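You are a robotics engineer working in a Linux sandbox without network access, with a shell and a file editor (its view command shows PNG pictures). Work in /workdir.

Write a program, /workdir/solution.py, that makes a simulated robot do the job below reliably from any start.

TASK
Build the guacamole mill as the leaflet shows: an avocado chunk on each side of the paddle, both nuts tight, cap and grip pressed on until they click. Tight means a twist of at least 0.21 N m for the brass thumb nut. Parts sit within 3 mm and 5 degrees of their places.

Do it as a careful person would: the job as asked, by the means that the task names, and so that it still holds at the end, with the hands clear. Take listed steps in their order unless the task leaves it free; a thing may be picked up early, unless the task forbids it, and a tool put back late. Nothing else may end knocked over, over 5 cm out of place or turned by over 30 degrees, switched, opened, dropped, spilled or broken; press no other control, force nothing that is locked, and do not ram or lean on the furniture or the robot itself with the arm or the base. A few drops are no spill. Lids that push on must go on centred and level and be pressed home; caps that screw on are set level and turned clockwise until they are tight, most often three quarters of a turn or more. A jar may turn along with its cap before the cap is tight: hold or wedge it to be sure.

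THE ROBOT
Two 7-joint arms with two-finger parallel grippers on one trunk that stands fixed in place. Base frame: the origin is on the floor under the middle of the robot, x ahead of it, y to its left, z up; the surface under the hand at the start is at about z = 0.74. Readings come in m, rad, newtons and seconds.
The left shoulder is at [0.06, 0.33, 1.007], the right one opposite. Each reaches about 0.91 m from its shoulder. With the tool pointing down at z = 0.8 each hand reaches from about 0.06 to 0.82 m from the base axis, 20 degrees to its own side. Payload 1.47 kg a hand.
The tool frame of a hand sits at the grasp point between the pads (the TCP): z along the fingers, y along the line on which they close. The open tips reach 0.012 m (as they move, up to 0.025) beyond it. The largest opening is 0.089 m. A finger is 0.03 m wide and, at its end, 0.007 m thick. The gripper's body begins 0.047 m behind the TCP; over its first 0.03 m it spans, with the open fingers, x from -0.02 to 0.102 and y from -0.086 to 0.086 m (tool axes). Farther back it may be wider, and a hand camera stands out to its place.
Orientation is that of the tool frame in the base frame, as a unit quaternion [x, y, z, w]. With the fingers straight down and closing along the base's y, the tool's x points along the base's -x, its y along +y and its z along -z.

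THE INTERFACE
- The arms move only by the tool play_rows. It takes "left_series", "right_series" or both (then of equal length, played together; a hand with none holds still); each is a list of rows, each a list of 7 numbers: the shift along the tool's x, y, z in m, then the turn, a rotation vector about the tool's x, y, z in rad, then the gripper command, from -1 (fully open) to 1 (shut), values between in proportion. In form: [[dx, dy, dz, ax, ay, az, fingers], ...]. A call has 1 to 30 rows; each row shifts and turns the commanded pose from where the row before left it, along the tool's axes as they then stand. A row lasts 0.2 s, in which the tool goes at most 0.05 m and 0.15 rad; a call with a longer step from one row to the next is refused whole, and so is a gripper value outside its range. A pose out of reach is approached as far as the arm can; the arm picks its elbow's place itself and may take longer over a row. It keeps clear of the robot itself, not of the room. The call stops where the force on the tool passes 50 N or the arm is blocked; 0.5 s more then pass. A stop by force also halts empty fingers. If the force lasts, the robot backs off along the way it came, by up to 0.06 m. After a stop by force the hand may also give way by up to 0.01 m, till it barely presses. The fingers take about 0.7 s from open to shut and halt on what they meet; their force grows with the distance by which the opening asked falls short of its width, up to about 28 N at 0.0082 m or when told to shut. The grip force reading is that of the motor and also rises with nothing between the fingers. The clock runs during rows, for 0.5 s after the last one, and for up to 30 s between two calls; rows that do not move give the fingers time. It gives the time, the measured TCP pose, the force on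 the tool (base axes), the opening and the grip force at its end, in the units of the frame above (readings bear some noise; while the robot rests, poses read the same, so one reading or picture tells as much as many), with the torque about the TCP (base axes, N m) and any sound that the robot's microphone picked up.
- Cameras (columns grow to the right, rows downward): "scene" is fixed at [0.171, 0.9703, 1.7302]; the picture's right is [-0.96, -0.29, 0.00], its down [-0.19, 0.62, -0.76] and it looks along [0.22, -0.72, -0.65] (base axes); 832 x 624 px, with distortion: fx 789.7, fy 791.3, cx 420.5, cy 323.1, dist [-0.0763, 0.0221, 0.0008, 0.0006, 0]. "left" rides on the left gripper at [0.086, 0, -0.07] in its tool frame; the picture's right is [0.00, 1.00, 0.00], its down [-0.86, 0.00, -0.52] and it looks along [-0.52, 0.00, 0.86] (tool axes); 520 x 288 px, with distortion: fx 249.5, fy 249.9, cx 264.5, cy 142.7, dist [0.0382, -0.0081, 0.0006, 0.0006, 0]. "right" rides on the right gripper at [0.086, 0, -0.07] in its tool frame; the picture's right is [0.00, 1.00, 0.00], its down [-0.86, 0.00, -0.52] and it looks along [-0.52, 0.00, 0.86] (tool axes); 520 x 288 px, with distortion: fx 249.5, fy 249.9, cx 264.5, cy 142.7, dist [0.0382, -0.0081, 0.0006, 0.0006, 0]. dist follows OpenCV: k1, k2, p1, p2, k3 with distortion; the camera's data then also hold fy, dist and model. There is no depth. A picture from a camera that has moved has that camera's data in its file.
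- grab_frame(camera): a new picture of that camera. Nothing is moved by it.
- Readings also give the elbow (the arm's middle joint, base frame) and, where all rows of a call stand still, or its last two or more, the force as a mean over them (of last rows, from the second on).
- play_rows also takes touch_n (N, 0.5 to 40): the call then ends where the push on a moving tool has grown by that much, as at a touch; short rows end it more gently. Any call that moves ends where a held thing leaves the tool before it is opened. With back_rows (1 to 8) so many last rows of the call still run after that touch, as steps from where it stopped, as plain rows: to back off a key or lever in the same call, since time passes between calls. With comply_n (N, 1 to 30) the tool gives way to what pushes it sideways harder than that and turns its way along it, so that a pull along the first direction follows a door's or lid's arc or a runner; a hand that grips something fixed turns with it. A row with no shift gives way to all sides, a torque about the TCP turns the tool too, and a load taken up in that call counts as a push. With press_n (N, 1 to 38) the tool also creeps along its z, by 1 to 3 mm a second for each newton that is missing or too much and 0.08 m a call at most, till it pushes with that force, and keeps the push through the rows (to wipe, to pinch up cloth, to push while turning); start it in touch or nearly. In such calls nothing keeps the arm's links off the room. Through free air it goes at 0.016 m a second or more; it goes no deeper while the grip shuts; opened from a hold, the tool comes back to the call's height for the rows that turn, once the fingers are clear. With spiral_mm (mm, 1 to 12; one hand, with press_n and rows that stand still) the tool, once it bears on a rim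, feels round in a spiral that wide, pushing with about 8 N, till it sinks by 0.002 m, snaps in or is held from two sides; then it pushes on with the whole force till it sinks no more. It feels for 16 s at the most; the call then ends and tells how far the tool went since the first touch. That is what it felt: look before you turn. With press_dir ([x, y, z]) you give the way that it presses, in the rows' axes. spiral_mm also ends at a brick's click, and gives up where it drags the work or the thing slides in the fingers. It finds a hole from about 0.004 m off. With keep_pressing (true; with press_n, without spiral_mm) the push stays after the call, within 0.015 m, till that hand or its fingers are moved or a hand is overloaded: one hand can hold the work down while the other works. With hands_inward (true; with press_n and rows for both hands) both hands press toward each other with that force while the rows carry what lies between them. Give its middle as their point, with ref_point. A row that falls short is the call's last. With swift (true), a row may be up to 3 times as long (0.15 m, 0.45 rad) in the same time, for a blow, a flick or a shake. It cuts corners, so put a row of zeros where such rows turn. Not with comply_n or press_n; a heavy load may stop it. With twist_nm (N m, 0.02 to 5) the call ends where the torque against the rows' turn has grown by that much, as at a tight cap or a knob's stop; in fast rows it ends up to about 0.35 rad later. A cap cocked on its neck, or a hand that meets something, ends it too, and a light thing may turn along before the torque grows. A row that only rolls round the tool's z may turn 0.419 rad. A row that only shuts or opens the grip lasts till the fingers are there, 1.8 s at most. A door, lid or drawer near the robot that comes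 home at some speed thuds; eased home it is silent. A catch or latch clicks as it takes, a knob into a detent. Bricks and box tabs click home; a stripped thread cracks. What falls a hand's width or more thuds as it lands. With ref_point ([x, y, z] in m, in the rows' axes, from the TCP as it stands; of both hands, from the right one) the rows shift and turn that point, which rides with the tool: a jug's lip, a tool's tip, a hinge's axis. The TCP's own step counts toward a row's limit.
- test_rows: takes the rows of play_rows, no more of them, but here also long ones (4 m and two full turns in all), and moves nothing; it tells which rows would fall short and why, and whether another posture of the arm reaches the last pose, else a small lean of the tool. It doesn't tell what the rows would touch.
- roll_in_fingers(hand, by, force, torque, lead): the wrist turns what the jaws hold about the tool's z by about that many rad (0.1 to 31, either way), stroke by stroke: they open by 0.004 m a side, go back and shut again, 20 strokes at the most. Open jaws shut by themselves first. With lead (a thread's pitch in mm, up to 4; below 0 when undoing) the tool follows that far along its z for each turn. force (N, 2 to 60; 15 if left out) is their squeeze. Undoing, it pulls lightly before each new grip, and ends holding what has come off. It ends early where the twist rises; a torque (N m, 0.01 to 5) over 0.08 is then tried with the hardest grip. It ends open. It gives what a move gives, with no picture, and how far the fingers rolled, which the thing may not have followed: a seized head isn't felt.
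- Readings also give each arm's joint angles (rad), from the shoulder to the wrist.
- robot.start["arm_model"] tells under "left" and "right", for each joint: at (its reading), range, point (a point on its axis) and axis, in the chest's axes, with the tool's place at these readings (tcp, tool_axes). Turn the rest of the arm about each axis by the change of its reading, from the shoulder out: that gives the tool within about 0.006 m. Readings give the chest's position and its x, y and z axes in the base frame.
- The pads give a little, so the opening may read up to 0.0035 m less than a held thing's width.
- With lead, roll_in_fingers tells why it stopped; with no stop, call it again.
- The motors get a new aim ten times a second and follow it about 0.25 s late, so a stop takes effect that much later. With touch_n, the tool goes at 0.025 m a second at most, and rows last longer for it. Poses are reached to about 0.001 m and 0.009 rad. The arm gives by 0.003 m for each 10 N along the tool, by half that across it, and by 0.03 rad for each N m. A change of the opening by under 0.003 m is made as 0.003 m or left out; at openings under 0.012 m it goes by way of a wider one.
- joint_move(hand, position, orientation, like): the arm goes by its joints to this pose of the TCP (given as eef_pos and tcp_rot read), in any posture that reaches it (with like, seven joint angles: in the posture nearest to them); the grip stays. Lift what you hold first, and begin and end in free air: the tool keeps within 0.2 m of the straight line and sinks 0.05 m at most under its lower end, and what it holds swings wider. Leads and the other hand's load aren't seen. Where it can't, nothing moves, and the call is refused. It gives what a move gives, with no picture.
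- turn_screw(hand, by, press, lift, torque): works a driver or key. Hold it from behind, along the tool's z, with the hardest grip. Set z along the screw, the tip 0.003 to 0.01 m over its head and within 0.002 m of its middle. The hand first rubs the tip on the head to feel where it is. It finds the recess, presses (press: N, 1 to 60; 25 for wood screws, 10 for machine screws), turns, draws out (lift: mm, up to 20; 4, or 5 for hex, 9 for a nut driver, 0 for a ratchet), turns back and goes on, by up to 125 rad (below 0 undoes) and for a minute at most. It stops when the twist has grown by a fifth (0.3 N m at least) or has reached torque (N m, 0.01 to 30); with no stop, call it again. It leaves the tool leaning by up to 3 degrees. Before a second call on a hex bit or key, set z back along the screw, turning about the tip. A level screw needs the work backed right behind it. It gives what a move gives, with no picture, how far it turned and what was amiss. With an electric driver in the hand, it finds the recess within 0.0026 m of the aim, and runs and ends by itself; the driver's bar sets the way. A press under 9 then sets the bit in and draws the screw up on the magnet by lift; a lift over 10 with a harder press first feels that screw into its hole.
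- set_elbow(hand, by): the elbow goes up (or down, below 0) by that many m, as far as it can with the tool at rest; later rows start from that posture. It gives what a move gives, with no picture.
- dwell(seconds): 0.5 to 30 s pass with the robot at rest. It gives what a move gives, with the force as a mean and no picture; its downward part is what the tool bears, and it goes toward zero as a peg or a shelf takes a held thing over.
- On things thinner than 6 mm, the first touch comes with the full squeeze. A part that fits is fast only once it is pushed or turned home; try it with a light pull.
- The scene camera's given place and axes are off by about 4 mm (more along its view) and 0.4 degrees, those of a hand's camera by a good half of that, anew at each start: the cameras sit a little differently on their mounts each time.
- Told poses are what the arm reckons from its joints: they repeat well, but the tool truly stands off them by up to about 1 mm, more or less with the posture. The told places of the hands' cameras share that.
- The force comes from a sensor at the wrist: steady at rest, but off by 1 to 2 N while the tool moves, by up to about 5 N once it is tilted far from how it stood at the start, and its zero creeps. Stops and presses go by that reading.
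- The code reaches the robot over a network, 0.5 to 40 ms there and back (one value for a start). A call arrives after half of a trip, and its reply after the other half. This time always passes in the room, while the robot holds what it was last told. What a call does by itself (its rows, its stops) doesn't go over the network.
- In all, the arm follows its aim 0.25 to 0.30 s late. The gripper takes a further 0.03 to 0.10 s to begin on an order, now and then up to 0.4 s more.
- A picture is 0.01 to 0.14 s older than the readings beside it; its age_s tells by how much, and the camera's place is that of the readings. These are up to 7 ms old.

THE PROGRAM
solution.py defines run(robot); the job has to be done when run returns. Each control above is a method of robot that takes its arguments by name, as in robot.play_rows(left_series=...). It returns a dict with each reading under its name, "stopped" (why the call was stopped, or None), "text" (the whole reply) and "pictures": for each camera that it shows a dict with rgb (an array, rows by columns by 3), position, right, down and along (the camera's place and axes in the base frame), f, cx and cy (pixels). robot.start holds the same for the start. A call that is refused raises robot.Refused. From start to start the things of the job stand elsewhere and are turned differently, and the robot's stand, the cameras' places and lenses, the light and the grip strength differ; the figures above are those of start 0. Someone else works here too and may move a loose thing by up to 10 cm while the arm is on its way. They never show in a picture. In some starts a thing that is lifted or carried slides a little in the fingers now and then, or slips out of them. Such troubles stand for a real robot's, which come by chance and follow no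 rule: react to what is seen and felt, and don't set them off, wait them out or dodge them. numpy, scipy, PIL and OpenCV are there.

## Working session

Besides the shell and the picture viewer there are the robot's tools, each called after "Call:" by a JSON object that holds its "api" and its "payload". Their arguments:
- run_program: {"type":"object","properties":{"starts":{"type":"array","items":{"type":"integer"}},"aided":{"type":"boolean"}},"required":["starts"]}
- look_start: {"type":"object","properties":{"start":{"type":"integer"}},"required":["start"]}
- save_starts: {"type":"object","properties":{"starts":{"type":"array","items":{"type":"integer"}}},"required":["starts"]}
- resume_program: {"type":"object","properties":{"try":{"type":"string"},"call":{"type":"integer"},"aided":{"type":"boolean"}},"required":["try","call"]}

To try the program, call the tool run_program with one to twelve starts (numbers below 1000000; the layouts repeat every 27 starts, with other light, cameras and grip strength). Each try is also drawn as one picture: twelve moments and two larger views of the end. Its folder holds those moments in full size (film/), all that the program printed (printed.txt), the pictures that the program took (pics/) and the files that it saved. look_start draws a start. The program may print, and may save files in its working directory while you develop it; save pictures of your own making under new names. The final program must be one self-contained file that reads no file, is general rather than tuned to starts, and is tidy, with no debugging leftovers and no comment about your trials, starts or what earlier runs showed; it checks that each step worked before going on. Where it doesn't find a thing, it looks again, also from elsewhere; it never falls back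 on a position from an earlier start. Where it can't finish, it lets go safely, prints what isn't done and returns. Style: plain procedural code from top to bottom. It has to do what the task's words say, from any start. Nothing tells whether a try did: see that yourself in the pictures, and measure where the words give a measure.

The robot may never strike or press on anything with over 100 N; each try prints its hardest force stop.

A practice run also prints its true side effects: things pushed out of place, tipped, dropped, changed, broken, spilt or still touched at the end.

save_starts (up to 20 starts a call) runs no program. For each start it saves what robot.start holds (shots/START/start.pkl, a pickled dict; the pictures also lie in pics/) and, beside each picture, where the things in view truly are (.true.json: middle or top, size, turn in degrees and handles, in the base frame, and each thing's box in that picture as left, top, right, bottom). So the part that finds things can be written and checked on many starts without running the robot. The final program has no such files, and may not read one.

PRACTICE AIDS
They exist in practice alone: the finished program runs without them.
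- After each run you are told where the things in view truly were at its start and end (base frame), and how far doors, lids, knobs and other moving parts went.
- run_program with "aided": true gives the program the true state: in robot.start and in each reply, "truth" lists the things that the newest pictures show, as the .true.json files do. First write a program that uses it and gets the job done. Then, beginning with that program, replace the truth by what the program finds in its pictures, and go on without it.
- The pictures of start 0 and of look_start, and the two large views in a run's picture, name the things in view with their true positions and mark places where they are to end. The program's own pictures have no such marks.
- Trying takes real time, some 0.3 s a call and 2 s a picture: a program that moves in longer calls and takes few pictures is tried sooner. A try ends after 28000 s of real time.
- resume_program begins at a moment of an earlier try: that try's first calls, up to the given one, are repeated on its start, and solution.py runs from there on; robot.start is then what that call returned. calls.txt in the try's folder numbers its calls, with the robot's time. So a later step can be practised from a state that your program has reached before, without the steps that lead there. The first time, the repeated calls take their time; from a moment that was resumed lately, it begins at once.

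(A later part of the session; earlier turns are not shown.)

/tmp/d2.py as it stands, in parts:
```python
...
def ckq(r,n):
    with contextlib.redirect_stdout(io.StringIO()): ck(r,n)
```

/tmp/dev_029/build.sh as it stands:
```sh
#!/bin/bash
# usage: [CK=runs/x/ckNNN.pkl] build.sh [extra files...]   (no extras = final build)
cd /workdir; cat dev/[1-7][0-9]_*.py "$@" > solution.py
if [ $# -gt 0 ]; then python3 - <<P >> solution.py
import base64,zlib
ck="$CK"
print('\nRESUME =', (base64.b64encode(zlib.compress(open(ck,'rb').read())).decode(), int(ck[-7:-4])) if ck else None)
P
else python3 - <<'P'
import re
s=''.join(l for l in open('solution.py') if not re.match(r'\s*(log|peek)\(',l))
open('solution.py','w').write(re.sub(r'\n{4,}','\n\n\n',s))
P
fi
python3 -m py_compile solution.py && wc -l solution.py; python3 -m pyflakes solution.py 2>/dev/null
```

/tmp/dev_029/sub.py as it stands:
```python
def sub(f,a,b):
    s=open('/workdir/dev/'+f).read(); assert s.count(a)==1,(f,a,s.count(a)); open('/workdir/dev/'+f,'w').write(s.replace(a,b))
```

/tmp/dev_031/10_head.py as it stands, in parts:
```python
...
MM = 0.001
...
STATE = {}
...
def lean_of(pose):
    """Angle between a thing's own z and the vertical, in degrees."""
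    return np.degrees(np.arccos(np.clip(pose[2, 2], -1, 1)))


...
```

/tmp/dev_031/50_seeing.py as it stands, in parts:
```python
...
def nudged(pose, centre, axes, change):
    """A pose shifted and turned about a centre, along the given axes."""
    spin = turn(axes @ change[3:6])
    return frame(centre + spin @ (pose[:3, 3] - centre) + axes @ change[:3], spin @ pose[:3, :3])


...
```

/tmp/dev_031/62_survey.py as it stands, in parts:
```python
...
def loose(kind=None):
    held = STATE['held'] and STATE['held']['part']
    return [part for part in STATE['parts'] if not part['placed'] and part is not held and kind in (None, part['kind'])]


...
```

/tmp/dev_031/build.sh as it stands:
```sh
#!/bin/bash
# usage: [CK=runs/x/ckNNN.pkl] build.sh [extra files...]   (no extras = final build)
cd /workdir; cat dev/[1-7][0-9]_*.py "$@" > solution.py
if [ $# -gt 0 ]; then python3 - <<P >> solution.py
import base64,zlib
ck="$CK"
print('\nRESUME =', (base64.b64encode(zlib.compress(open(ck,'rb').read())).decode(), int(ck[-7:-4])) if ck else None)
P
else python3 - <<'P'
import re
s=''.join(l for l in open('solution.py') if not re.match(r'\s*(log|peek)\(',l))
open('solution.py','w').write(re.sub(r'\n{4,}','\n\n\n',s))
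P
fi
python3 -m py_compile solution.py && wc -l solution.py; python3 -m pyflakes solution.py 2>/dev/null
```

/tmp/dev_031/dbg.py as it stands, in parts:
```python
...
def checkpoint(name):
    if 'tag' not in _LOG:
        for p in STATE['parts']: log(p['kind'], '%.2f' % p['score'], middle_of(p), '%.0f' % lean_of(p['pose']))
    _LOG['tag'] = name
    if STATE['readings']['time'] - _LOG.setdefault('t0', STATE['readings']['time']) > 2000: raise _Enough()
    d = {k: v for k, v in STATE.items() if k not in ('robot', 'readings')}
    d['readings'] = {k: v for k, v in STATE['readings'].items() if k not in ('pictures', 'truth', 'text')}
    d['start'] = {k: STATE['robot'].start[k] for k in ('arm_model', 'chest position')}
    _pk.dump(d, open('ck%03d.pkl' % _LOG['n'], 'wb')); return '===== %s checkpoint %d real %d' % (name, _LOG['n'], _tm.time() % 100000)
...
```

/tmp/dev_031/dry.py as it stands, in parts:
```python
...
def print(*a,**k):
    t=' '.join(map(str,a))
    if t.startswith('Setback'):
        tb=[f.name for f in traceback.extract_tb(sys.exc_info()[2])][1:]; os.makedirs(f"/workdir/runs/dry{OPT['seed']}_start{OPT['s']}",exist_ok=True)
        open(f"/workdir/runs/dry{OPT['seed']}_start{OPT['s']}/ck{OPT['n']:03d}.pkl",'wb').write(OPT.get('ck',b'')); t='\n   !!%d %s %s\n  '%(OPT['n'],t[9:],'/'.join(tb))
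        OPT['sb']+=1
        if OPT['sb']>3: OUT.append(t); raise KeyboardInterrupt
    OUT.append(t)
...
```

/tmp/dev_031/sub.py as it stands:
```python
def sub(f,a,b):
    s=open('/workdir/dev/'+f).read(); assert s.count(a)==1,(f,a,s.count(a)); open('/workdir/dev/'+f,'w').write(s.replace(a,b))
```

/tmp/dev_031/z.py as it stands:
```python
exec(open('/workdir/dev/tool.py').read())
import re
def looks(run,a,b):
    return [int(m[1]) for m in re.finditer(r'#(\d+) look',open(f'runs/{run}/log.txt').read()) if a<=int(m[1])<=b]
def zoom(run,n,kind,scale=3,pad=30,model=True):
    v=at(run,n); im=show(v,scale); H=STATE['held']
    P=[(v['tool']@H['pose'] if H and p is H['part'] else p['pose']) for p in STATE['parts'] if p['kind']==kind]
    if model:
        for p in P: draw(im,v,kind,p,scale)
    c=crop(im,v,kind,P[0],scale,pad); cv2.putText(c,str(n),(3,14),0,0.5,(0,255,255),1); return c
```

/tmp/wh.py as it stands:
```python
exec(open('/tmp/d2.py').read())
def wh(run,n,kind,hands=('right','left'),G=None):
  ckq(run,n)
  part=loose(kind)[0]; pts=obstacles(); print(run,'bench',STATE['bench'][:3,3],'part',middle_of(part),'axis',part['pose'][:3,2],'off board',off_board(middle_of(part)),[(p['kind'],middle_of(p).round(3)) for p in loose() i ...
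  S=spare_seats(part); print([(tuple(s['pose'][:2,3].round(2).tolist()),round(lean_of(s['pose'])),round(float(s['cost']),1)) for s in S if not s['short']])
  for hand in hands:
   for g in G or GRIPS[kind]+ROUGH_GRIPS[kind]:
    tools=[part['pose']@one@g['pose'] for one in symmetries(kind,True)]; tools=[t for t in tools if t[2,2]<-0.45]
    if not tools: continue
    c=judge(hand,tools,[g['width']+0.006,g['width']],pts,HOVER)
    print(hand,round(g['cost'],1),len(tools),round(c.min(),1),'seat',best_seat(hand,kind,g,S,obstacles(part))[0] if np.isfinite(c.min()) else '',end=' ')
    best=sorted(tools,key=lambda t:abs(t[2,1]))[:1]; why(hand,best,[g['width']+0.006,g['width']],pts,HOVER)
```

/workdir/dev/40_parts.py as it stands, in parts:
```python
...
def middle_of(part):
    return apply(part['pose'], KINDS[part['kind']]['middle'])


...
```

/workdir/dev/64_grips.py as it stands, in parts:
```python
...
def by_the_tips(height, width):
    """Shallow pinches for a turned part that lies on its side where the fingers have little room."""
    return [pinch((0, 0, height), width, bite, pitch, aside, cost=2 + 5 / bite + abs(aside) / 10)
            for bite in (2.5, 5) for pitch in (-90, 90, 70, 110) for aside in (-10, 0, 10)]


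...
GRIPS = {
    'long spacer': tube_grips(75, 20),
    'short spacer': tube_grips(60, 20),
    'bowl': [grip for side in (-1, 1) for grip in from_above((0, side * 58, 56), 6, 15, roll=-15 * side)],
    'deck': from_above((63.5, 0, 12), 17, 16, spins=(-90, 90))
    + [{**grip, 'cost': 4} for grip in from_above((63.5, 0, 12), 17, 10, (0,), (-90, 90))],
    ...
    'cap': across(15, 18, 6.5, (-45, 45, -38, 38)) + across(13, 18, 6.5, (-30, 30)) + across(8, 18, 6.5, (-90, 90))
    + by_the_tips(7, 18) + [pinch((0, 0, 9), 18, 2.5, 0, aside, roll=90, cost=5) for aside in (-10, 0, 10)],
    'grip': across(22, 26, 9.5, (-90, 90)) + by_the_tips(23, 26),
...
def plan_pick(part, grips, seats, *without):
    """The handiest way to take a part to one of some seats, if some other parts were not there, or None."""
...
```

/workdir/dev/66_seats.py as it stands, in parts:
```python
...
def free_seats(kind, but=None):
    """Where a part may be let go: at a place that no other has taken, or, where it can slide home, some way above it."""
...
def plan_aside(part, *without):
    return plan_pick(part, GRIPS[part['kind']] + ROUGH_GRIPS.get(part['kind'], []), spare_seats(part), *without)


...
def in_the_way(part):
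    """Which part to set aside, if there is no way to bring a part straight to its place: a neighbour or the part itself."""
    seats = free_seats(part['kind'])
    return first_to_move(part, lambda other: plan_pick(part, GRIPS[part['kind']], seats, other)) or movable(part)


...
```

```bash
cd /workdir; cat dev/dry.py; cat /tmp/d2.py /tmp/c1.py; grep -n "def why" -A22 dev/z.py dev/tool.py | head -60
```

```text
# kinematic dry run of the whole job with perfect sight:  dry.py layout[:seed[:shove]] ...
exec(open('/workdir/dev/tool.py').read())
import time,copy,traceback
COSTS=[(g,g['cost']) for G in (GRIPS,ROUGH_GRIPS) for L in G.values() for g in L]
OUT=[]; RNG=np.random.default_rng(0); OPT={}
def real_scene(run):
    L=open(f'/workdir/runs/{run}/log.txt').read(); import re
    m=re.search(r'surveyed checkpoint (\d+)',L) or re.search(r'checkpoint (\d+)',L)
    d=pickle.load(open(f'/workdir/runs/{run}/ck{int(m[1]):03d}.pkl','rb'))
    STATE['bench'],STATE['battens'],STATE['parts']=d['bench'],d['battens'],d['parts']
    for p in loose():
        if p['score']<=SURE: OUT.append('(weak %s)'%p['kind'])
        p['score']=1; p.pop('askew',None)
        if OPT['seed']: p['pose']=shifted(p['pose'],[*RNG.normal(0,0.0006,2),0])
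    for k in PLACES:
        while sum(p['kind']==k for p in STATE['parts'])<KINDS[k]['count']:
            OUT.append('(no %s)'%k); q={'kind':k,'pose':resting(k,apply(STATE['bench'],[-0.15,-0.25,0]),0,0,BOARD_TOP),'placed':False,'score':1}; STATE['parts'].append(q); shove(q,0.05,0.3)
def scene(s):
    if OPT.get('run'): return real_scene(OPT['run'])
    P=[]; T=alltruth(s)
    STATE['bench']=[true_pose(t)[1] for t in T if t['name']=='mill base'][0]; STATE['bench'][2,3]=BOARD_TOP
    if STATE['bench'][0,0]<0: STATE['bench']=STATE['bench']@frame(axes=turn(Z*np.pi))
    for t in T:
        k,p=true_pose(t)
        if k=='leaflet' or any(q['kind']==k and np.linalg.norm(middle_of(q)[:2]-t['centre'][:2])<0.008 for q in P): continue
        if k=='base': p=STATE['bench'].copy()
        elif 80<t['tilt']<100: p=resting(k,np.array(t['centre']),np.radians(t['yaw']+180*RNG.integers(2)),90,float(ground(np.array(t['centre']))))
        elif t['tilt']>1:
            C=[resting(k,np.array(t['centre']),h,t['tilt'],TABLE_TOP) for h in np.arange(24)*np.pi/12]
            p=min(C,key=lambda c:-off_board(apply(c,KINDS[k]['middle']+Z*0.05)))
        else: p[2,3]=min([0.752,0.761,0.74],key=lambda z:abs(z-p[2,3]))
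        if k!='base' and OPT['seed']: p=shifted(p,[*RNG.normal(0,0.0005,2),0])
        P.append({'kind':k,'pose':p,'placed':k=='base','score':1})
    STATE['parts']=P
    for p in P:
        length, spots = BATTENS.get(p['kind'], (0, ()))
        STATE['battens'] += [apply(shifted(p['pose'], Z * (BOARD_TOP - p['pose'][2, 3])), slab(length, 12, 0, 9, y=y, spacing=3)) for y in spots]
    P.append({'kind':'leaflet','pose':STATE['bench']@frame([0.17,0.02,-0.012]),'placed':True,'score':1})
    for k in PLACES:
        while sum(p['kind']==k for p in P)<KINDS[k]['count']:
            OUT.append('(no %s)'%k); q={'kind':k,'pose':resting(k,apply(STATE['bench'],[-0.15,-0.25,0]),0,0,BOARD_TOP),'placed':False,'score':1}; P.append(q); shove(q,0.05,0.3)
def shove(part,lo=0.05,hi=0.1):
    group=[p for p in STATE['parts'] if p['placed'] and p['kind']!='leaflet'] if part['placed'] else [part]
    tree=cKDTree(np.vstack([apply(STATE['bench'],FIXTURES),*STATE['battens']*(part['kind'] not in BATTENS),*[body_of(p) for p in STATE['parts'] if not any(p is g for g in group)]]))
    for _ in range(200):
        a=RNG.uniform(0,7); c=middle_of(part); new=nudged(part['pose'],c,np.eye(3),[*(RNG.uniform(lo,hi)*np.array([np.cos(a),np.sin(a)])),0,0,0,RNG.uniform(-.4,.4)])
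        ch=new@inverse(part['pose']); pts=np.vstack([apply(ch,body_of(g)) for g in group])
        if tree.query(pts)[0].min()>0.008 and off_board(apply(new,KINDS[part['kind']]['middle']))<-0.03:
            for g in group: g['pose']=ch@g['pose']
            if part['kind'] in BATTENS and not part['placed']: part['pose'][2,3]=BOARD_TOP+0.009
            OUT.append('[shove %s %s]'%(part['kind'],(1000*(new-inverse(ch)@new)[:2,3]).astype(int))); return
class Dry(Fake):
    def __init__(s,n):
        Fake.__init__(s,n); s.q={h:np.array(s.start[h+'_joint angles']) for h in HANDS}; s.w={h:0.089 for h in HANDS}
        s.pose={h:frame(s.start[h+'_eef_pos'],Rotation.from_quat(s.start[h+'_tcp_rot']).as_matrix()) for h in HANDS}
    def to(s,h,pose,near):
        q,_=postures(h,[pose],np.array(near)); miss=np.linalg.norm(arm_frames(h,q)[0][0,:3,3]-pose[:3,3])
        if miss>0.003: OUT.append('(miss %.3f)'%miss)
        s.q[h],s.pose[h]=q[0],pose
        return {'stopped':None,h+'_eef_pos':pose[:3,3],h+'_tcp_rot':Rotation.from_matrix(pose[:3,:3]).as_quat(),h+'_joint angles':q[0],h+'_width':s.w[h],h+'_gripper_force':20}
    def play_rows(s,left_series=None,right_series=None,**o):
        h='left' if left_series else 'right'; pose=s.pose[h]
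        for r in left_series or right_series: pose=pose@frame(r[:3],turn(r[3:6]))
        s.w[h]=max((1-r[6])/2*0.089,STATE['plan']['grip']['width'] if STATE['plan'] and STATE['plan']['hand']==h else 0)
        return s.to(h,pose,s.q[h])
    def joint_move(s,hand,position,orientation,like): return s.to(hand,frame(position,Rotation.from_quat(orientation).as_matrix()),like)
def calibrate(*a): return CAMERA_MOUNT
def look(hand): return {'hand':hand,'tool':tool_pose(hand)}
def notice(*a,**k): pass
def sharpest_rest(kind,spot,views): return min(loose(kind),key=lambda p:np.linalg.norm(middle_of(p)-spot))['pose']
def right_way_round(part,views): return part['pose']
def fit(kind,pose,*a,**k): return pose,1.0
def settle(kind,pose,*a,**k): return pose,1-min(abs(p['pose'][2,3]-pose[2,3]) for p in loose(kind))
def check_hold(**k): return 1.0
def measure(part,view): part['seen by']=view['hand']; return 1.0
def lower_into(seat): go(STATE['held']['hand'],tool_for(seat['pose'])); OUT[-1]+='@%d'%(seat['short']*1000) if seat['short'] else ''
def slide_down(seat,*a): go(STATE['held']['hand'],tool_for(seat['pose']))
def fasten(seat): STATE['held']['part']['fast']=STATE['held']['part']['kind'] in ('nut','cap')
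def clicked(): return True
def seen_at(kind,spot,views): return min(loose(kind),key=lambda p:np.linalg.norm(middle_of(p)-spot))
def rather_askew(kind,spot,views,part): return part
def take_stock():
    scene(OPT['s'])
    swing_to('left', PARKED['left'], postures('left', [PARKED['left']])[0][0]); g=overhead([0.5,-0.08,1.22],np.pi/2); swing_to('right',g,postures('right',[g])[0][0]); survey()
_take=take
def take(part,plan,views=()):
    OUT.append('%s%s:%s%.1f'%('' if 'place' in plan['seats'][0] else '>',part['kind'][:3],plan['hand'][0],plan['cost'])); _take(part,plan,views)
def checkpoint(kind):
    OPT['n']+=1
    d={k:v for k,v in STATE.items() if k!='robot'}; d['readings']={k:v for k,v in STATE['readings'].items() if k not in ('pictures','truth','text')}; d['start']={}
    if OPT['n'] in OPT['shoves']:
        L=[p for p in loose(kind) if p['kind']!='paddle' and not is_tipped(p['pose']) and off_board(middle_of(p))<0]; shove(L[0] if L and RNG.random()<0.6 else placed('base')[0])
    OPT['ck']=pickle.dumps(d)
def print(*a,**k):
    t=' '.join(map(str,a))
    if t.startswith('Setback'):
        tb=[f.name for f in traceback.extract_tb(sys.exc_info()[2])][1:]; os.makedirs(f"/workdir/runs/dry{OPT['seed']}_start{OPT['s']}",exist_ok=True)
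        open(f"/workdir/runs/dry{OPT['seed']}_start{OPT['s']}/ck{OPT['n']:03d}.pkl",'wb').write(OPT.get('ck',b'')); t='\n   !!%d %s %s\n  '%(OPT['n'],t[9:],'/'.join(tb))
        OPT['sb']+=1
        if OPT['sb']>3: OUT.append(t); raise KeyboardInterrupt
    OUT.append(t)
def dry(s,seed=0,shoves=0):
    global RNG
    OPT['run']=None
    if not str(s).isdigit(): OPT['run']=s; s=int(s.split('start')[1])%27
    s,seed,shoves=int(s),int(seed),int(shoves)
    RNG=np.random.default_rng(s+100*seed); OUT.clear(); STATE.clear(); STATE['wood']={}; OPT.update(s=s,seed=seed,n=0,sb=0,shoves=set(RNG.integers(1,30,shoves)))
    for g,c in COSTS: g['cost']=c
    t0=time.time()
    try: run(Dry(s))
    except KeyboardInterrupt: OUT.append('GIVEN UP')
    except Exception: OUT.append(traceback.format_exc())
    sys.stdout.write('%d:%d %.0fs %s\n'%(s,seed,time.time()-t0,' '.join(OUT))); sys.stdout.flush()
if __name__=='__main__':
    for a in sys.argv[1:]: dry(*a.split(':'))
exec(open('/tmp/d1.py').read().split("if __name__")[0])
import io,contextlib
def ckq(r,n):
    with contextlib.redirect_stdout(io.StringIO()): ck(r,n)
exec(open('/workdir/dev/z.py').read())
def ck(run,n):
    d=pickle.load(open(f'/workdir/runs/{run}/ck{n:03d}.pkl','rb'))
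    get_ready(Fake(int(run.split('start')[1])%27)); STATE['robot'].start.update(d.pop('start')); STATE.update(d)
    for p in STATE['parts']: print('%-13s'%p['kind'],p['placed'],middle_of(p),'lean %.0f hd %.0f'%(lean_of(p['pose']),np.degrees(heading_of(p['pose']))),round(p['score'],2))
dev/tool.py:101:def why(hand,poses,openings,points,rise):
dev/tool.py-102-    poses=np.array(poses); angles,good=postures(hand,poses); above,ga=postures(hand,[shifted(p,Z*rise) for p in poses],angles); ag=arm_gaps(hand,angles,points)
dev/tool.py-103-    for i,p in enumerate(poses):
dev/tool.py-104-        B=hand_boxes(openings[0]); gs=[min(gap_to(points,shifted(p,Z*h),b[None]) for h in np.linspace(0,rise,3)) for b in B]
dev/tool.py-105-        print('   hd %4.0f tilt %2.0f'%(np.degrees(np.arctan2(p[1,0],p[0,0])),180-lean_of(p)),good[i],ga[i],angles[i].round(2),'dq %.2f arm %.3f head %.4f gap %.4f box %d'%(np.abs(above[i]-angles[i]).max(),ag[i],min(headroom(p[None],hand_boxes(o))[0] for o in openings),min(gs),np.argmin(gs)))
dev/tool.py-106-def build_to(last):
dev/tool.py-107-    for kind in PLACES:
dev/tool.py-108-        if kind==last: return
dev/tool.py-109-        for n in range(KINDS[kind]['count']):
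dev/tool.py-110-            L=loose(kind)
dev/tool.py-111-            if L: STATE['parts']=[p for p in STATE['parts'] if p is not L[0]]
dev/tool.py-112-            STATE['parts'].append({'kind':kind,'pose':places(kind)[n],'placed':True,'score':1,'place':n})
dev/tool.py-113-def at(run,n,start=None):
dev/tool.py-114-    v=load(f'/workdir/runs/{run}/v{n:03d}.pkl'); r=v['rec']
dev/tool.py-115-    if 'robot' not in STATE: get_ready(Fake(int(run.split('start')[1])%27))
dev/tool.py-116-    STATE['parts'],STATE['held']=r['parts'],r['held']; STATE['battens']=r.get('battens') or []; STATE['wood'].update(r.get('wood') or {})
dev/tool.py-117-    STATE['bench']=r['bench'] if r.get('bench') is not None else r['parts'][0]['pose']
dev/tool.py-118-    return v
dev/tool.py-119-def pic(run,n,scale=1.2,model=True):
dev/tool.py-120-    v=at(run,n); im=show(v,scale)
dev/tool.py-121-    if model:
dev/tool.py-122-        for p in STATE['parts']:
dev/tool.py-123-            if STATE['held'] and p is STATE['held']['part']: draw(im,v,p['kind'],v['tool']@STATE['held']['pose'],scale,(0,0,255))
```

```bash
cd /workdir; ls runs/dry0_start22; cat > /tmp/a.py <<'E'
exec(open('/tmp/wh.py').read())
wh('dry0_start22',32,'cap',hands=('right',))
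E
time OMP_NUM_THREADS=1 python3 /tmp/a.py
```

```text
ck032.pkl
ck033.pkl
ck034.pkl
ck035.pkl
dry0_start22 bench [ 0.5624 -0.1464  0.752 ] part [ 0.3203 -0.2395  0.7487] axis [-0.6845 -0.729  -0.0004] off board 0.016976537399584296 [('grip', array([ 0.313, -0.298,  0.752]))]
[((0.42, -0.37), 0, 0.2), ((0.37, -0.42), 0, 0.2), ((0.41, 0.08), 0, 0.3), ((0.35, -0.48), 0, 0.7), ((0.35, -0.54), 0, 0.7), ((0.35, 0.07), 0, 0.8), ((0.42, -0.36), 90, 12.4), ((0.41, 0.07), 90, 12.4), ((0.34, 0.07), 90, 12.5), ((0.42, -0.38), 90, 12.7), ((0.37, -0.41), 90, 12.8), ((0.35, -0.47), 90, 14.0), ((0.41, -0.37), 90, 14.4), ((0.36, -0.42), 90, 14.4), ((0.34, -0.48), 90, 14.6), ((0.34, -0.54), 90, 14.7)]
right 1.1 7 inf seat     hd   47 tilt 45 False False [-0.59  0.52  0.    3.16 -0.99 -0.99 -0.64] dq 0.55 arm -0.079 head 0.0022 gap 0.0012 box 0
right 1.1 7 inf seat     hd -133 tilt 45 False False [-0.59  0.52  0.    3.16 -0.99 -0.99  2.5 ] dq 0.55 arm -0.079 head 0.0022 gap 0.0012 box 1
right 1.4 5 inf seat     hd   47 tilt 52 False False [-0.74  0.72  0.    3.11 -1.09 -1.09 -0.81] dq 0.45 arm -0.091 head 0.0022 gap 0.0011 box 2
right 1.4 5 inf seat     hd -133 tilt 52 False False [-0.74  0.72  0.    3.11 -1.1  -1.09  2.33] dq 0.45 arm -0.091 head -0.0046 gap 0.0011 box 3
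right 1.7 3 inf seat     hd   47 tilt 60 False False [-0.9   0.92  0.    3.04 -1.25 -1.12 -0.93] dq 0.38 arm -0.087 head 0.0022 gap 0.0000 box 2
right 1.7 3 inf seat     hd -133 tilt 60 False False [-0.9   0.93  0.    3.04 -1.26 -1.12  2.21] dq 0.38 arm -0.087 head -0.0222 gap 0.0000 box 3
right 2.9 9 inf seat     hd   47 tilt  0 True True [ 0.34 -0.16  0.    2.93  0.    0.37 -0.48] dq 0.29 arm 0.036 head -0.0098 gap 0.0000 box 0
right 2.9 9 inf seat     hd -133 tilt  0 True True [ 0.34 -0.16  0.    2.93  0.    0.37  2.66] dq 0.29 arm 0.036 head -0.0098 gap 0.0000 box 1
right 5.0 9 inf seat     hd   47 tilt  0 True True [ 0.35 -0.15  0.    2.9   0.    0.39 -0.46] dq 0.28 arm 0.046 head -0.0058 gap 0.0000 box 0
right 4.0 9 inf seat     hd   47 tilt  0 True True [ 0.34 -0.18  0.    2.93  0.    0.39 -0.48] dq 0.29 arm 0.038 head -0.0058 gap 0.0000 box 0
right 5.0 9 inf seat     hd   47 tilt  0 True True [ 0.32 -0.21  0.    2.96  0.    0.39 -0.5 ] dq 0.30 arm 0.029 head -0.0057 gap 0.0000 box 0
right 5.0 9 inf seat     hd -133 tilt  0 True True [ 0.32 -0.21  0.    2.96  0.    0.39  2.64] dq 0.30 arm 0.029 head -0.0057 gap 0.0000 box 1
right 4.0 9 inf seat     hd -133 tilt  0 True True [ 0.34 -0.18  0.    2.93  0.    0.39  2.66] dq 0.29 arm 0.037 head -0.0058 gap 0.0000 box 1
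right 5.0 9 inf seat     hd -133 tilt  0 True True [ 0.35 -0.15  0.    2.9   0.    0.39  2.68] dq 0.28 arm 0.046 head -0.0058 gap 0.0000 box 1
right 5.0 9 inf seat     hd -133 tilt 20 False True [-0.29 -0.    0.    2.98 -1.57 -0.31 -2.65] dq 1.09 arm 0.018 head -0.0039 gap 0.0000 box 1
right 4.0 9 inf seat     hd -133 tilt 20 False True [-0.24  0.    0.    2.94 -1.65 -0.3  -2.52] dq 1.04 arm 0.032 head -0.0005 gap 0.0000 box 1
right 5.0 9 inf seat     hd -133 tilt 20 False True [-0.2   0.01  0.    2.89 -1.74 -0.3  -2.38] dq 0.97 arm 0.047 head 0.0029 gap 0.0000 box 1
right 5.0 9 inf seat     hd -133 tilt 20 True True [ 0.42  0.01  0.    2.66 -0.19  0.81  2.89] dq 0.21 arm 0.087 head -0.0073 gap 0.0000 box 1
right 4.0 9 inf seat     hd -133 tilt 20 True True [ 0.43  0.05  0.    2.63 -0.18  0.8   2.9 ] dq 0.21 arm 0.080 head -0.0108 gap 0.0000 box 1
right 5.0 9 inf seat     hd -133 tilt 20 True True [ 0.44  0.08  0.    2.6  -0.18  0.8   2.91] dq 0.20 arm 0.072 head -0.0142 gap 0.0000 box 1
right 4.0 9 inf seat     hd   47 tilt  0 True True [ 0.35 -0.14  0.    2.9   0.    0.38 -0.46] dq 0.28 arm 0.046 head -0.0083 gap 0.0000 box 0
right 3.0 9 inf seat     hd   47 tilt  0 True True [ 0.34 -0.17  0.    2.93  0.    0.38 -0.48] dq 0.29 arm 0.037 head -0.0083 gap 0.0000 box 0
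right 4.0 9 inf seat     hd   47 tilt  0 True True [ 0.32 -0.2   0.    2.96  0.    0.38 -0.5 ] dq 0.30 arm 0.028 head -0.0082 gap 0.0000 box 0
right 4.0 9 inf seat     hd -133 tilt  0 True True [ 0.32 -0.2   0.    2.96  0.    0.38  2.64] dq 0.30 arm 0.028 head -0.0082 gap 0.0000 box 1
right 3.0 9 inf seat     hd -133 tilt  0 True True [ 0.34 -0.17  0.    2.93  0.    0.38  2.66] dq 0.29 arm 0.037 head -0.0083 gap 0.0000 box 1
right 4.0 9 inf seat     hd -133 tilt  0 True True [ 0.35 -0.14  0.    2.9   0.    0.38  2.68] dq 0.28 arm 0.046 head -0.0083 gap 0.0000 box 1
right 4.0 9 inf seat     hd -133 tilt 20 False True [-0.29  0.    0.    3.   -1.5  -0.31 -2.72] dq 1.15 arm 0.013 head -0.0063 gap 0.0000 box 1
right 3.0 9 inf seat     hd -133 tilt 20 False True [-0.24  0.01  0.    2.95 -1.58 -0.3  -2.59] dq 1.09 arm 0.027 head -0.0028 gap 0.0000 box 1
right 4.0 9 inf seat     hd -133 tilt 20 False True [-0.2   0.01  0.    2.91 -1.68 -0.3  -2.45] dq 1.03 arm 0.043 head 0.0006 gap 0.0000 box 1
right 4.0 9 inf seat     hd -133 tilt 20 True True [ 0.42  0.02  0.    2.66 -0.19  0.8   2.9 ] dq 0.21 arm 0.087 head -0.0096 gap 0.0000 box 1
right 3.0 9 inf seat     hd -133 tilt 20 True True [ 0.43  0.05  0.    2.63 -0.18  0.79  2.9 ] dq 0.21 arm 0.079 head -0.0131 gap 0.0000 box 1
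right 4.0 9 inf seat     hd -133 tilt 20 True True [ 0.44  0.09  0.    2.6  -0.18  0.79  2.91] dq 0.20 arm 0.072 head -0.0165 gap 0.0000 box 1
right 5 9 inf seat     hd  137 tilt 60 True True [-0.14  0.49  0.    2.24  0.54  1.39 -2.91] dq 0.16 arm 0.048 head -0.0042 gap 0.0000 box 2
right 5 9 inf seat     hd  137 tilt 60 True True [-0.14  0.53  0.    2.22  0.53  1.38 -2.92] dq 0.16 arm 0.049 head -0.0175 gap 0.0000 box 2
right 5 9 inf seat     hd  137 tilt 60 True True [-0.15  0.56  0.    2.2   0.53  1.37 -2.92] dq 0.16 arm 0.051 head -0.0262 gap 0.0000 box 2
real	0m4.809s
user	0m4.706s
sys	0m0.062s
```

```bash
cd /workdir; cat > /tmp/e.py <<'E'
exec(open('/workdir/dev/sub.py').read())
sub('64_grips.py',"for bite in (2.5, 5) for pitch in (-90, 90, 70, 110) for aside in (-10, 0, 10)]","for bite in (2.5, 5) for pitch in (-90, 90, 70, 110) for aside in (-14, -8, 0, 8, 14)]")
sub('64_grips.py',"roll=90, cost=5) for aside in (-10, 0, 10)]","roll=90, cost=5) for aside in (-12, 0, 12)]")
E
python3 /tmp/e.py; cat > /tmp/a.py <<'E'
exec(open('/tmp/wh.py').read())
import time
ckq('dry0_start22',32)
part=loose('cap')[0]
for dx,dy,da in [(0,0,0),(0.002,0,0),(0.004,0,0),(0,0,0.3),(0,0,-0.3),(0.005,0,0.7),(0.005,0,-0.7)]:
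    ckq('dry0_start22',32); part=loose('cap')[0]
    part['pose']=nudged(part['pose'],middle_of(part),np.eye(3),[dx,dy,0,0,0,da])
    for lg in (1.5,0.6):
        STATE['least gap']=lg*MM
        t=time.time(); p=plan_aside(part); print(dx,da,lg,p and (p['hand'],round(p['cost'],1),p['opening'],p['grip']['cost']),round(time.time()-t,1))
        if p: break
E
OMP_NUM_THREADS=1 python3 /tmp/a.py
```

```text
0 0 1.5 ('right', np.float64(10.5), 0.024, 4.4) 2.9
0.002 0 1.5 None 2.0
0.002 0 0.6 None 2.1
0.004 0 1.5 None 2.0
0.004 0 0.6 None 2.0
0 0.3 1.5 ('right', np.float64(19.5), 0.030000000000000002, 5) 2.3
0 -0.3 1.5 ('right', np.float64(12.3), 0.024, 4.4) 3.9
0.005 0.7 1.5 ('right', np.float64(19.1), 0.04, 5) 2.5
0.005 -0.7 1.5 ('right', np.float64(11.6), 0.030000000000000002, 4.4) 4.1
```

```bash
cd /workdir; cat > /tmp/b.py <<'E'
exec(open('/tmp/wh.py').read())
import time
ckq('031_start287',679)
part=loose('grip')[0]; print(middle_of(part),lean_of(part['pose']),part['pose'][:3,2],STATE['bench'][:3,3],STATE['failed'])
t=time.time(); print(plan_pick(part,GRIPS['grip'],free_seats('grip')),time.time()-t)
t=time.time(); p=plan_aside(part); print(p and (p['hand'],round(p['cost'],1),p['opening'],p['grip']['cost']),round(time.time()-t,1))
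t=time.time(); q=in_the_way(part); print(q and q['kind'],round(time.time()-t,1))
E
OMP_NUM_THREADS=1 python3 /tmp/b.py
```

```text
[ 0.4901 -0.1928  0.7646] 89.74464946465339 [-0.8024 -0.5967  0.0045] [ 0.6142 -0.0486  0.752 ] Counter({('nut', 'right'): 2, ('bridge', 'right'): 1, ('chunk', 'right'): 1})
None 0.6964333057403564
('right', np.float64(6.4), 0.048, 4.0) 14.7
grip 14.3
```

```bash
cd /workdir; cat > /tmp/e.py <<'E'
exec(open('/workdir/dev/sub.py').read())
sub('64_grips.py',"""cost=2 + 5 / bite + abs(aside) / 10)
            for bite in (2.5, 5) for pitch in (-90, 90, 70, 110) for aside in (-14, -8, 0, 8, 14)]""","""cost=2 + 5 / bite + (aside / 10) ** 2)
            for bite in (2.5, 5) for pitch in (-90, 90, 70, 110) for aside in (-17, -13, -8, 0, 8, 13, 17)]""")
E
python3 /tmp/e.py; (OMP_NUM_THREADS=1 python3 /tmp/a.py > /tmp/a.out 2>&1; OMP_NUM_THREADS=1 python3 dev/dry.py 22 20 >> /tmp/a.out 2>&1) & OMP_NUM_THREADS=1 python3 dev/dry.py 031_start287 21 > /tmp/b.out 2>&1; wait; cat /tmp/a.out /tmp/b.out
```

```text
0 0 1.5 ('right', np.float64(15.3), 0.04, 6.89) 4.0
0.002 0 1.5 ('right', np.float64(25.6), 0.04, 6.89) 2.7
0.004 0 1.5 None 2.3
0.004 0 0.6 ('right', np.float64(25.6), 0.04, 6.89) 2.5
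0 0.3 1.5 ('right', np.float64(19.5), 0.030000000000000002, 5) 2.5
0 -0.3 1.5 ('right', np.float64(13.4), 0.024, 5.89) 5.2
0.005 0.7 1.5 ('right', np.float64(19.1), 0.04, 5) 2.5
0.005 -0.7 1.5 ('right', np.float64(12.8), 0.030000000000000002, 5.89) 6.5
22:0 107s (no cap) [shove cap [ 57 -25]] (no grip) [shove grip [222 -62]] lon:r1.3@60 lon:r3.6 bow:r0.9 >bri:r6.5 dec:l1.1 hop:l0.8 sie:r3.6 pad:r0.5 chu:r5.6@9 chu:r6.3@9 sho:r1.0@60 sho:r3.2 bri:r1.6 nut:r2.3 nut:r2.1 cra:r1.2 cap:r2.4 gri:r0.8 The mill is built.
20:0 115s (no cap) [shove cap [ -26 -114]] (no grip) [shove grip [114 108]] lon:r1.3@60 lon:r1.3@60 bow:r0.9 >bri:r3.3 >gri:r2.7 dec:l1.1 hop:l0.8 sie:l2.6 pad:r0.5 chu:r5.7@9 chu:r6.2@9 sho:r4.1 sho:r4.7 bri:r1.0 nut:r2.5 >nut:r7.1 nut:r2.1 cra:r1.1 cap:r2.4 gri:r0.7 The mill is built.
17:0 164s lon:r1.3@60 lon:r2.8@60 bow:r0.9 >bri:r4.7 dec:l1.2 hop:l0.8 sie:l2.6 pad:r0.5 chu:r7.1@9 chu:r7.8@16 sho:r1.0@60 sho:r3.7 bri:r0.8 nut:r2.1 >nut:r5.3@5 nut:r2.1 cra:r1.3 cap:r3.0 >gri:l7.1 gri:r1.8 The mill is built.
21:0 99s (no cap) [shove cap [124  52]] (no grip) [shove grip [-41 162]] lon:r1.3@60 lon:r1.3@60 bow:r0.9 >bri:r2.7 dec:l1.2 hop:l0.8 sie:l2.7 pad:r0.5 chu:r5.7@9 chu:r5.3@5 sho:r1.0@60 sho:r2.4@60 bri:r1.0 nut:r2.8 nut:r2.2 cra:r1.1 cap:r2.4 gri:r0.7 The mill is built.
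```

```bash
cd /workdir; (OMP_NUM_THREADS=1 python3 dev/dry.py 029_start76 > /tmp/a.out 2>&1) & OMP_NUM_THREADS=1 python3 dev/dry.py 031_start278 > /tmp/b.out 2>&1; wait; cat /tmp/a.out /tmp/b.out; sed -i 's/> 2000: raise _Enough/> 2800: raise _Enough/' dev/dbg.py; dev/build.sh dev/dbg.py; cp -r dev /tmp/dev_032
```

```text
22:0 156s (weak hopper) lon:r1.3@60 lon:r3.2 bow:r0.9 >bri:r4.7 dec:l1.1 hop:l0.8 sie:r3.6 pad:r0.5 chu:r6.2@9 chu:r6.8@9 sho:r1.0@60 sho:r3.3 bri:r0.8 nut:r2.1 nut:r2.2 cra:r1.5 >cap:r18.5 >cap:r4.8@9 cap:r3.4 >gri:r7.8 gri:r0.7 The mill is built.
8:0 133s lon:r1.3@60 lon:r1.5@60 bow:r0.9 >bri:l5.4 dec:l1.2 hop:l0.8 sie:l2.6 pad:r0.5 chu:r5.7@9 chu:r6.2@9 sho:r1.0@60 sho:r3.4 bri:l1.5 nut:r2.0 nut:r2.1 cra:r1.1 cap:r2.4 >gri:r7.6 gri:r0.7 The mill is built.
2283 solution.py
```

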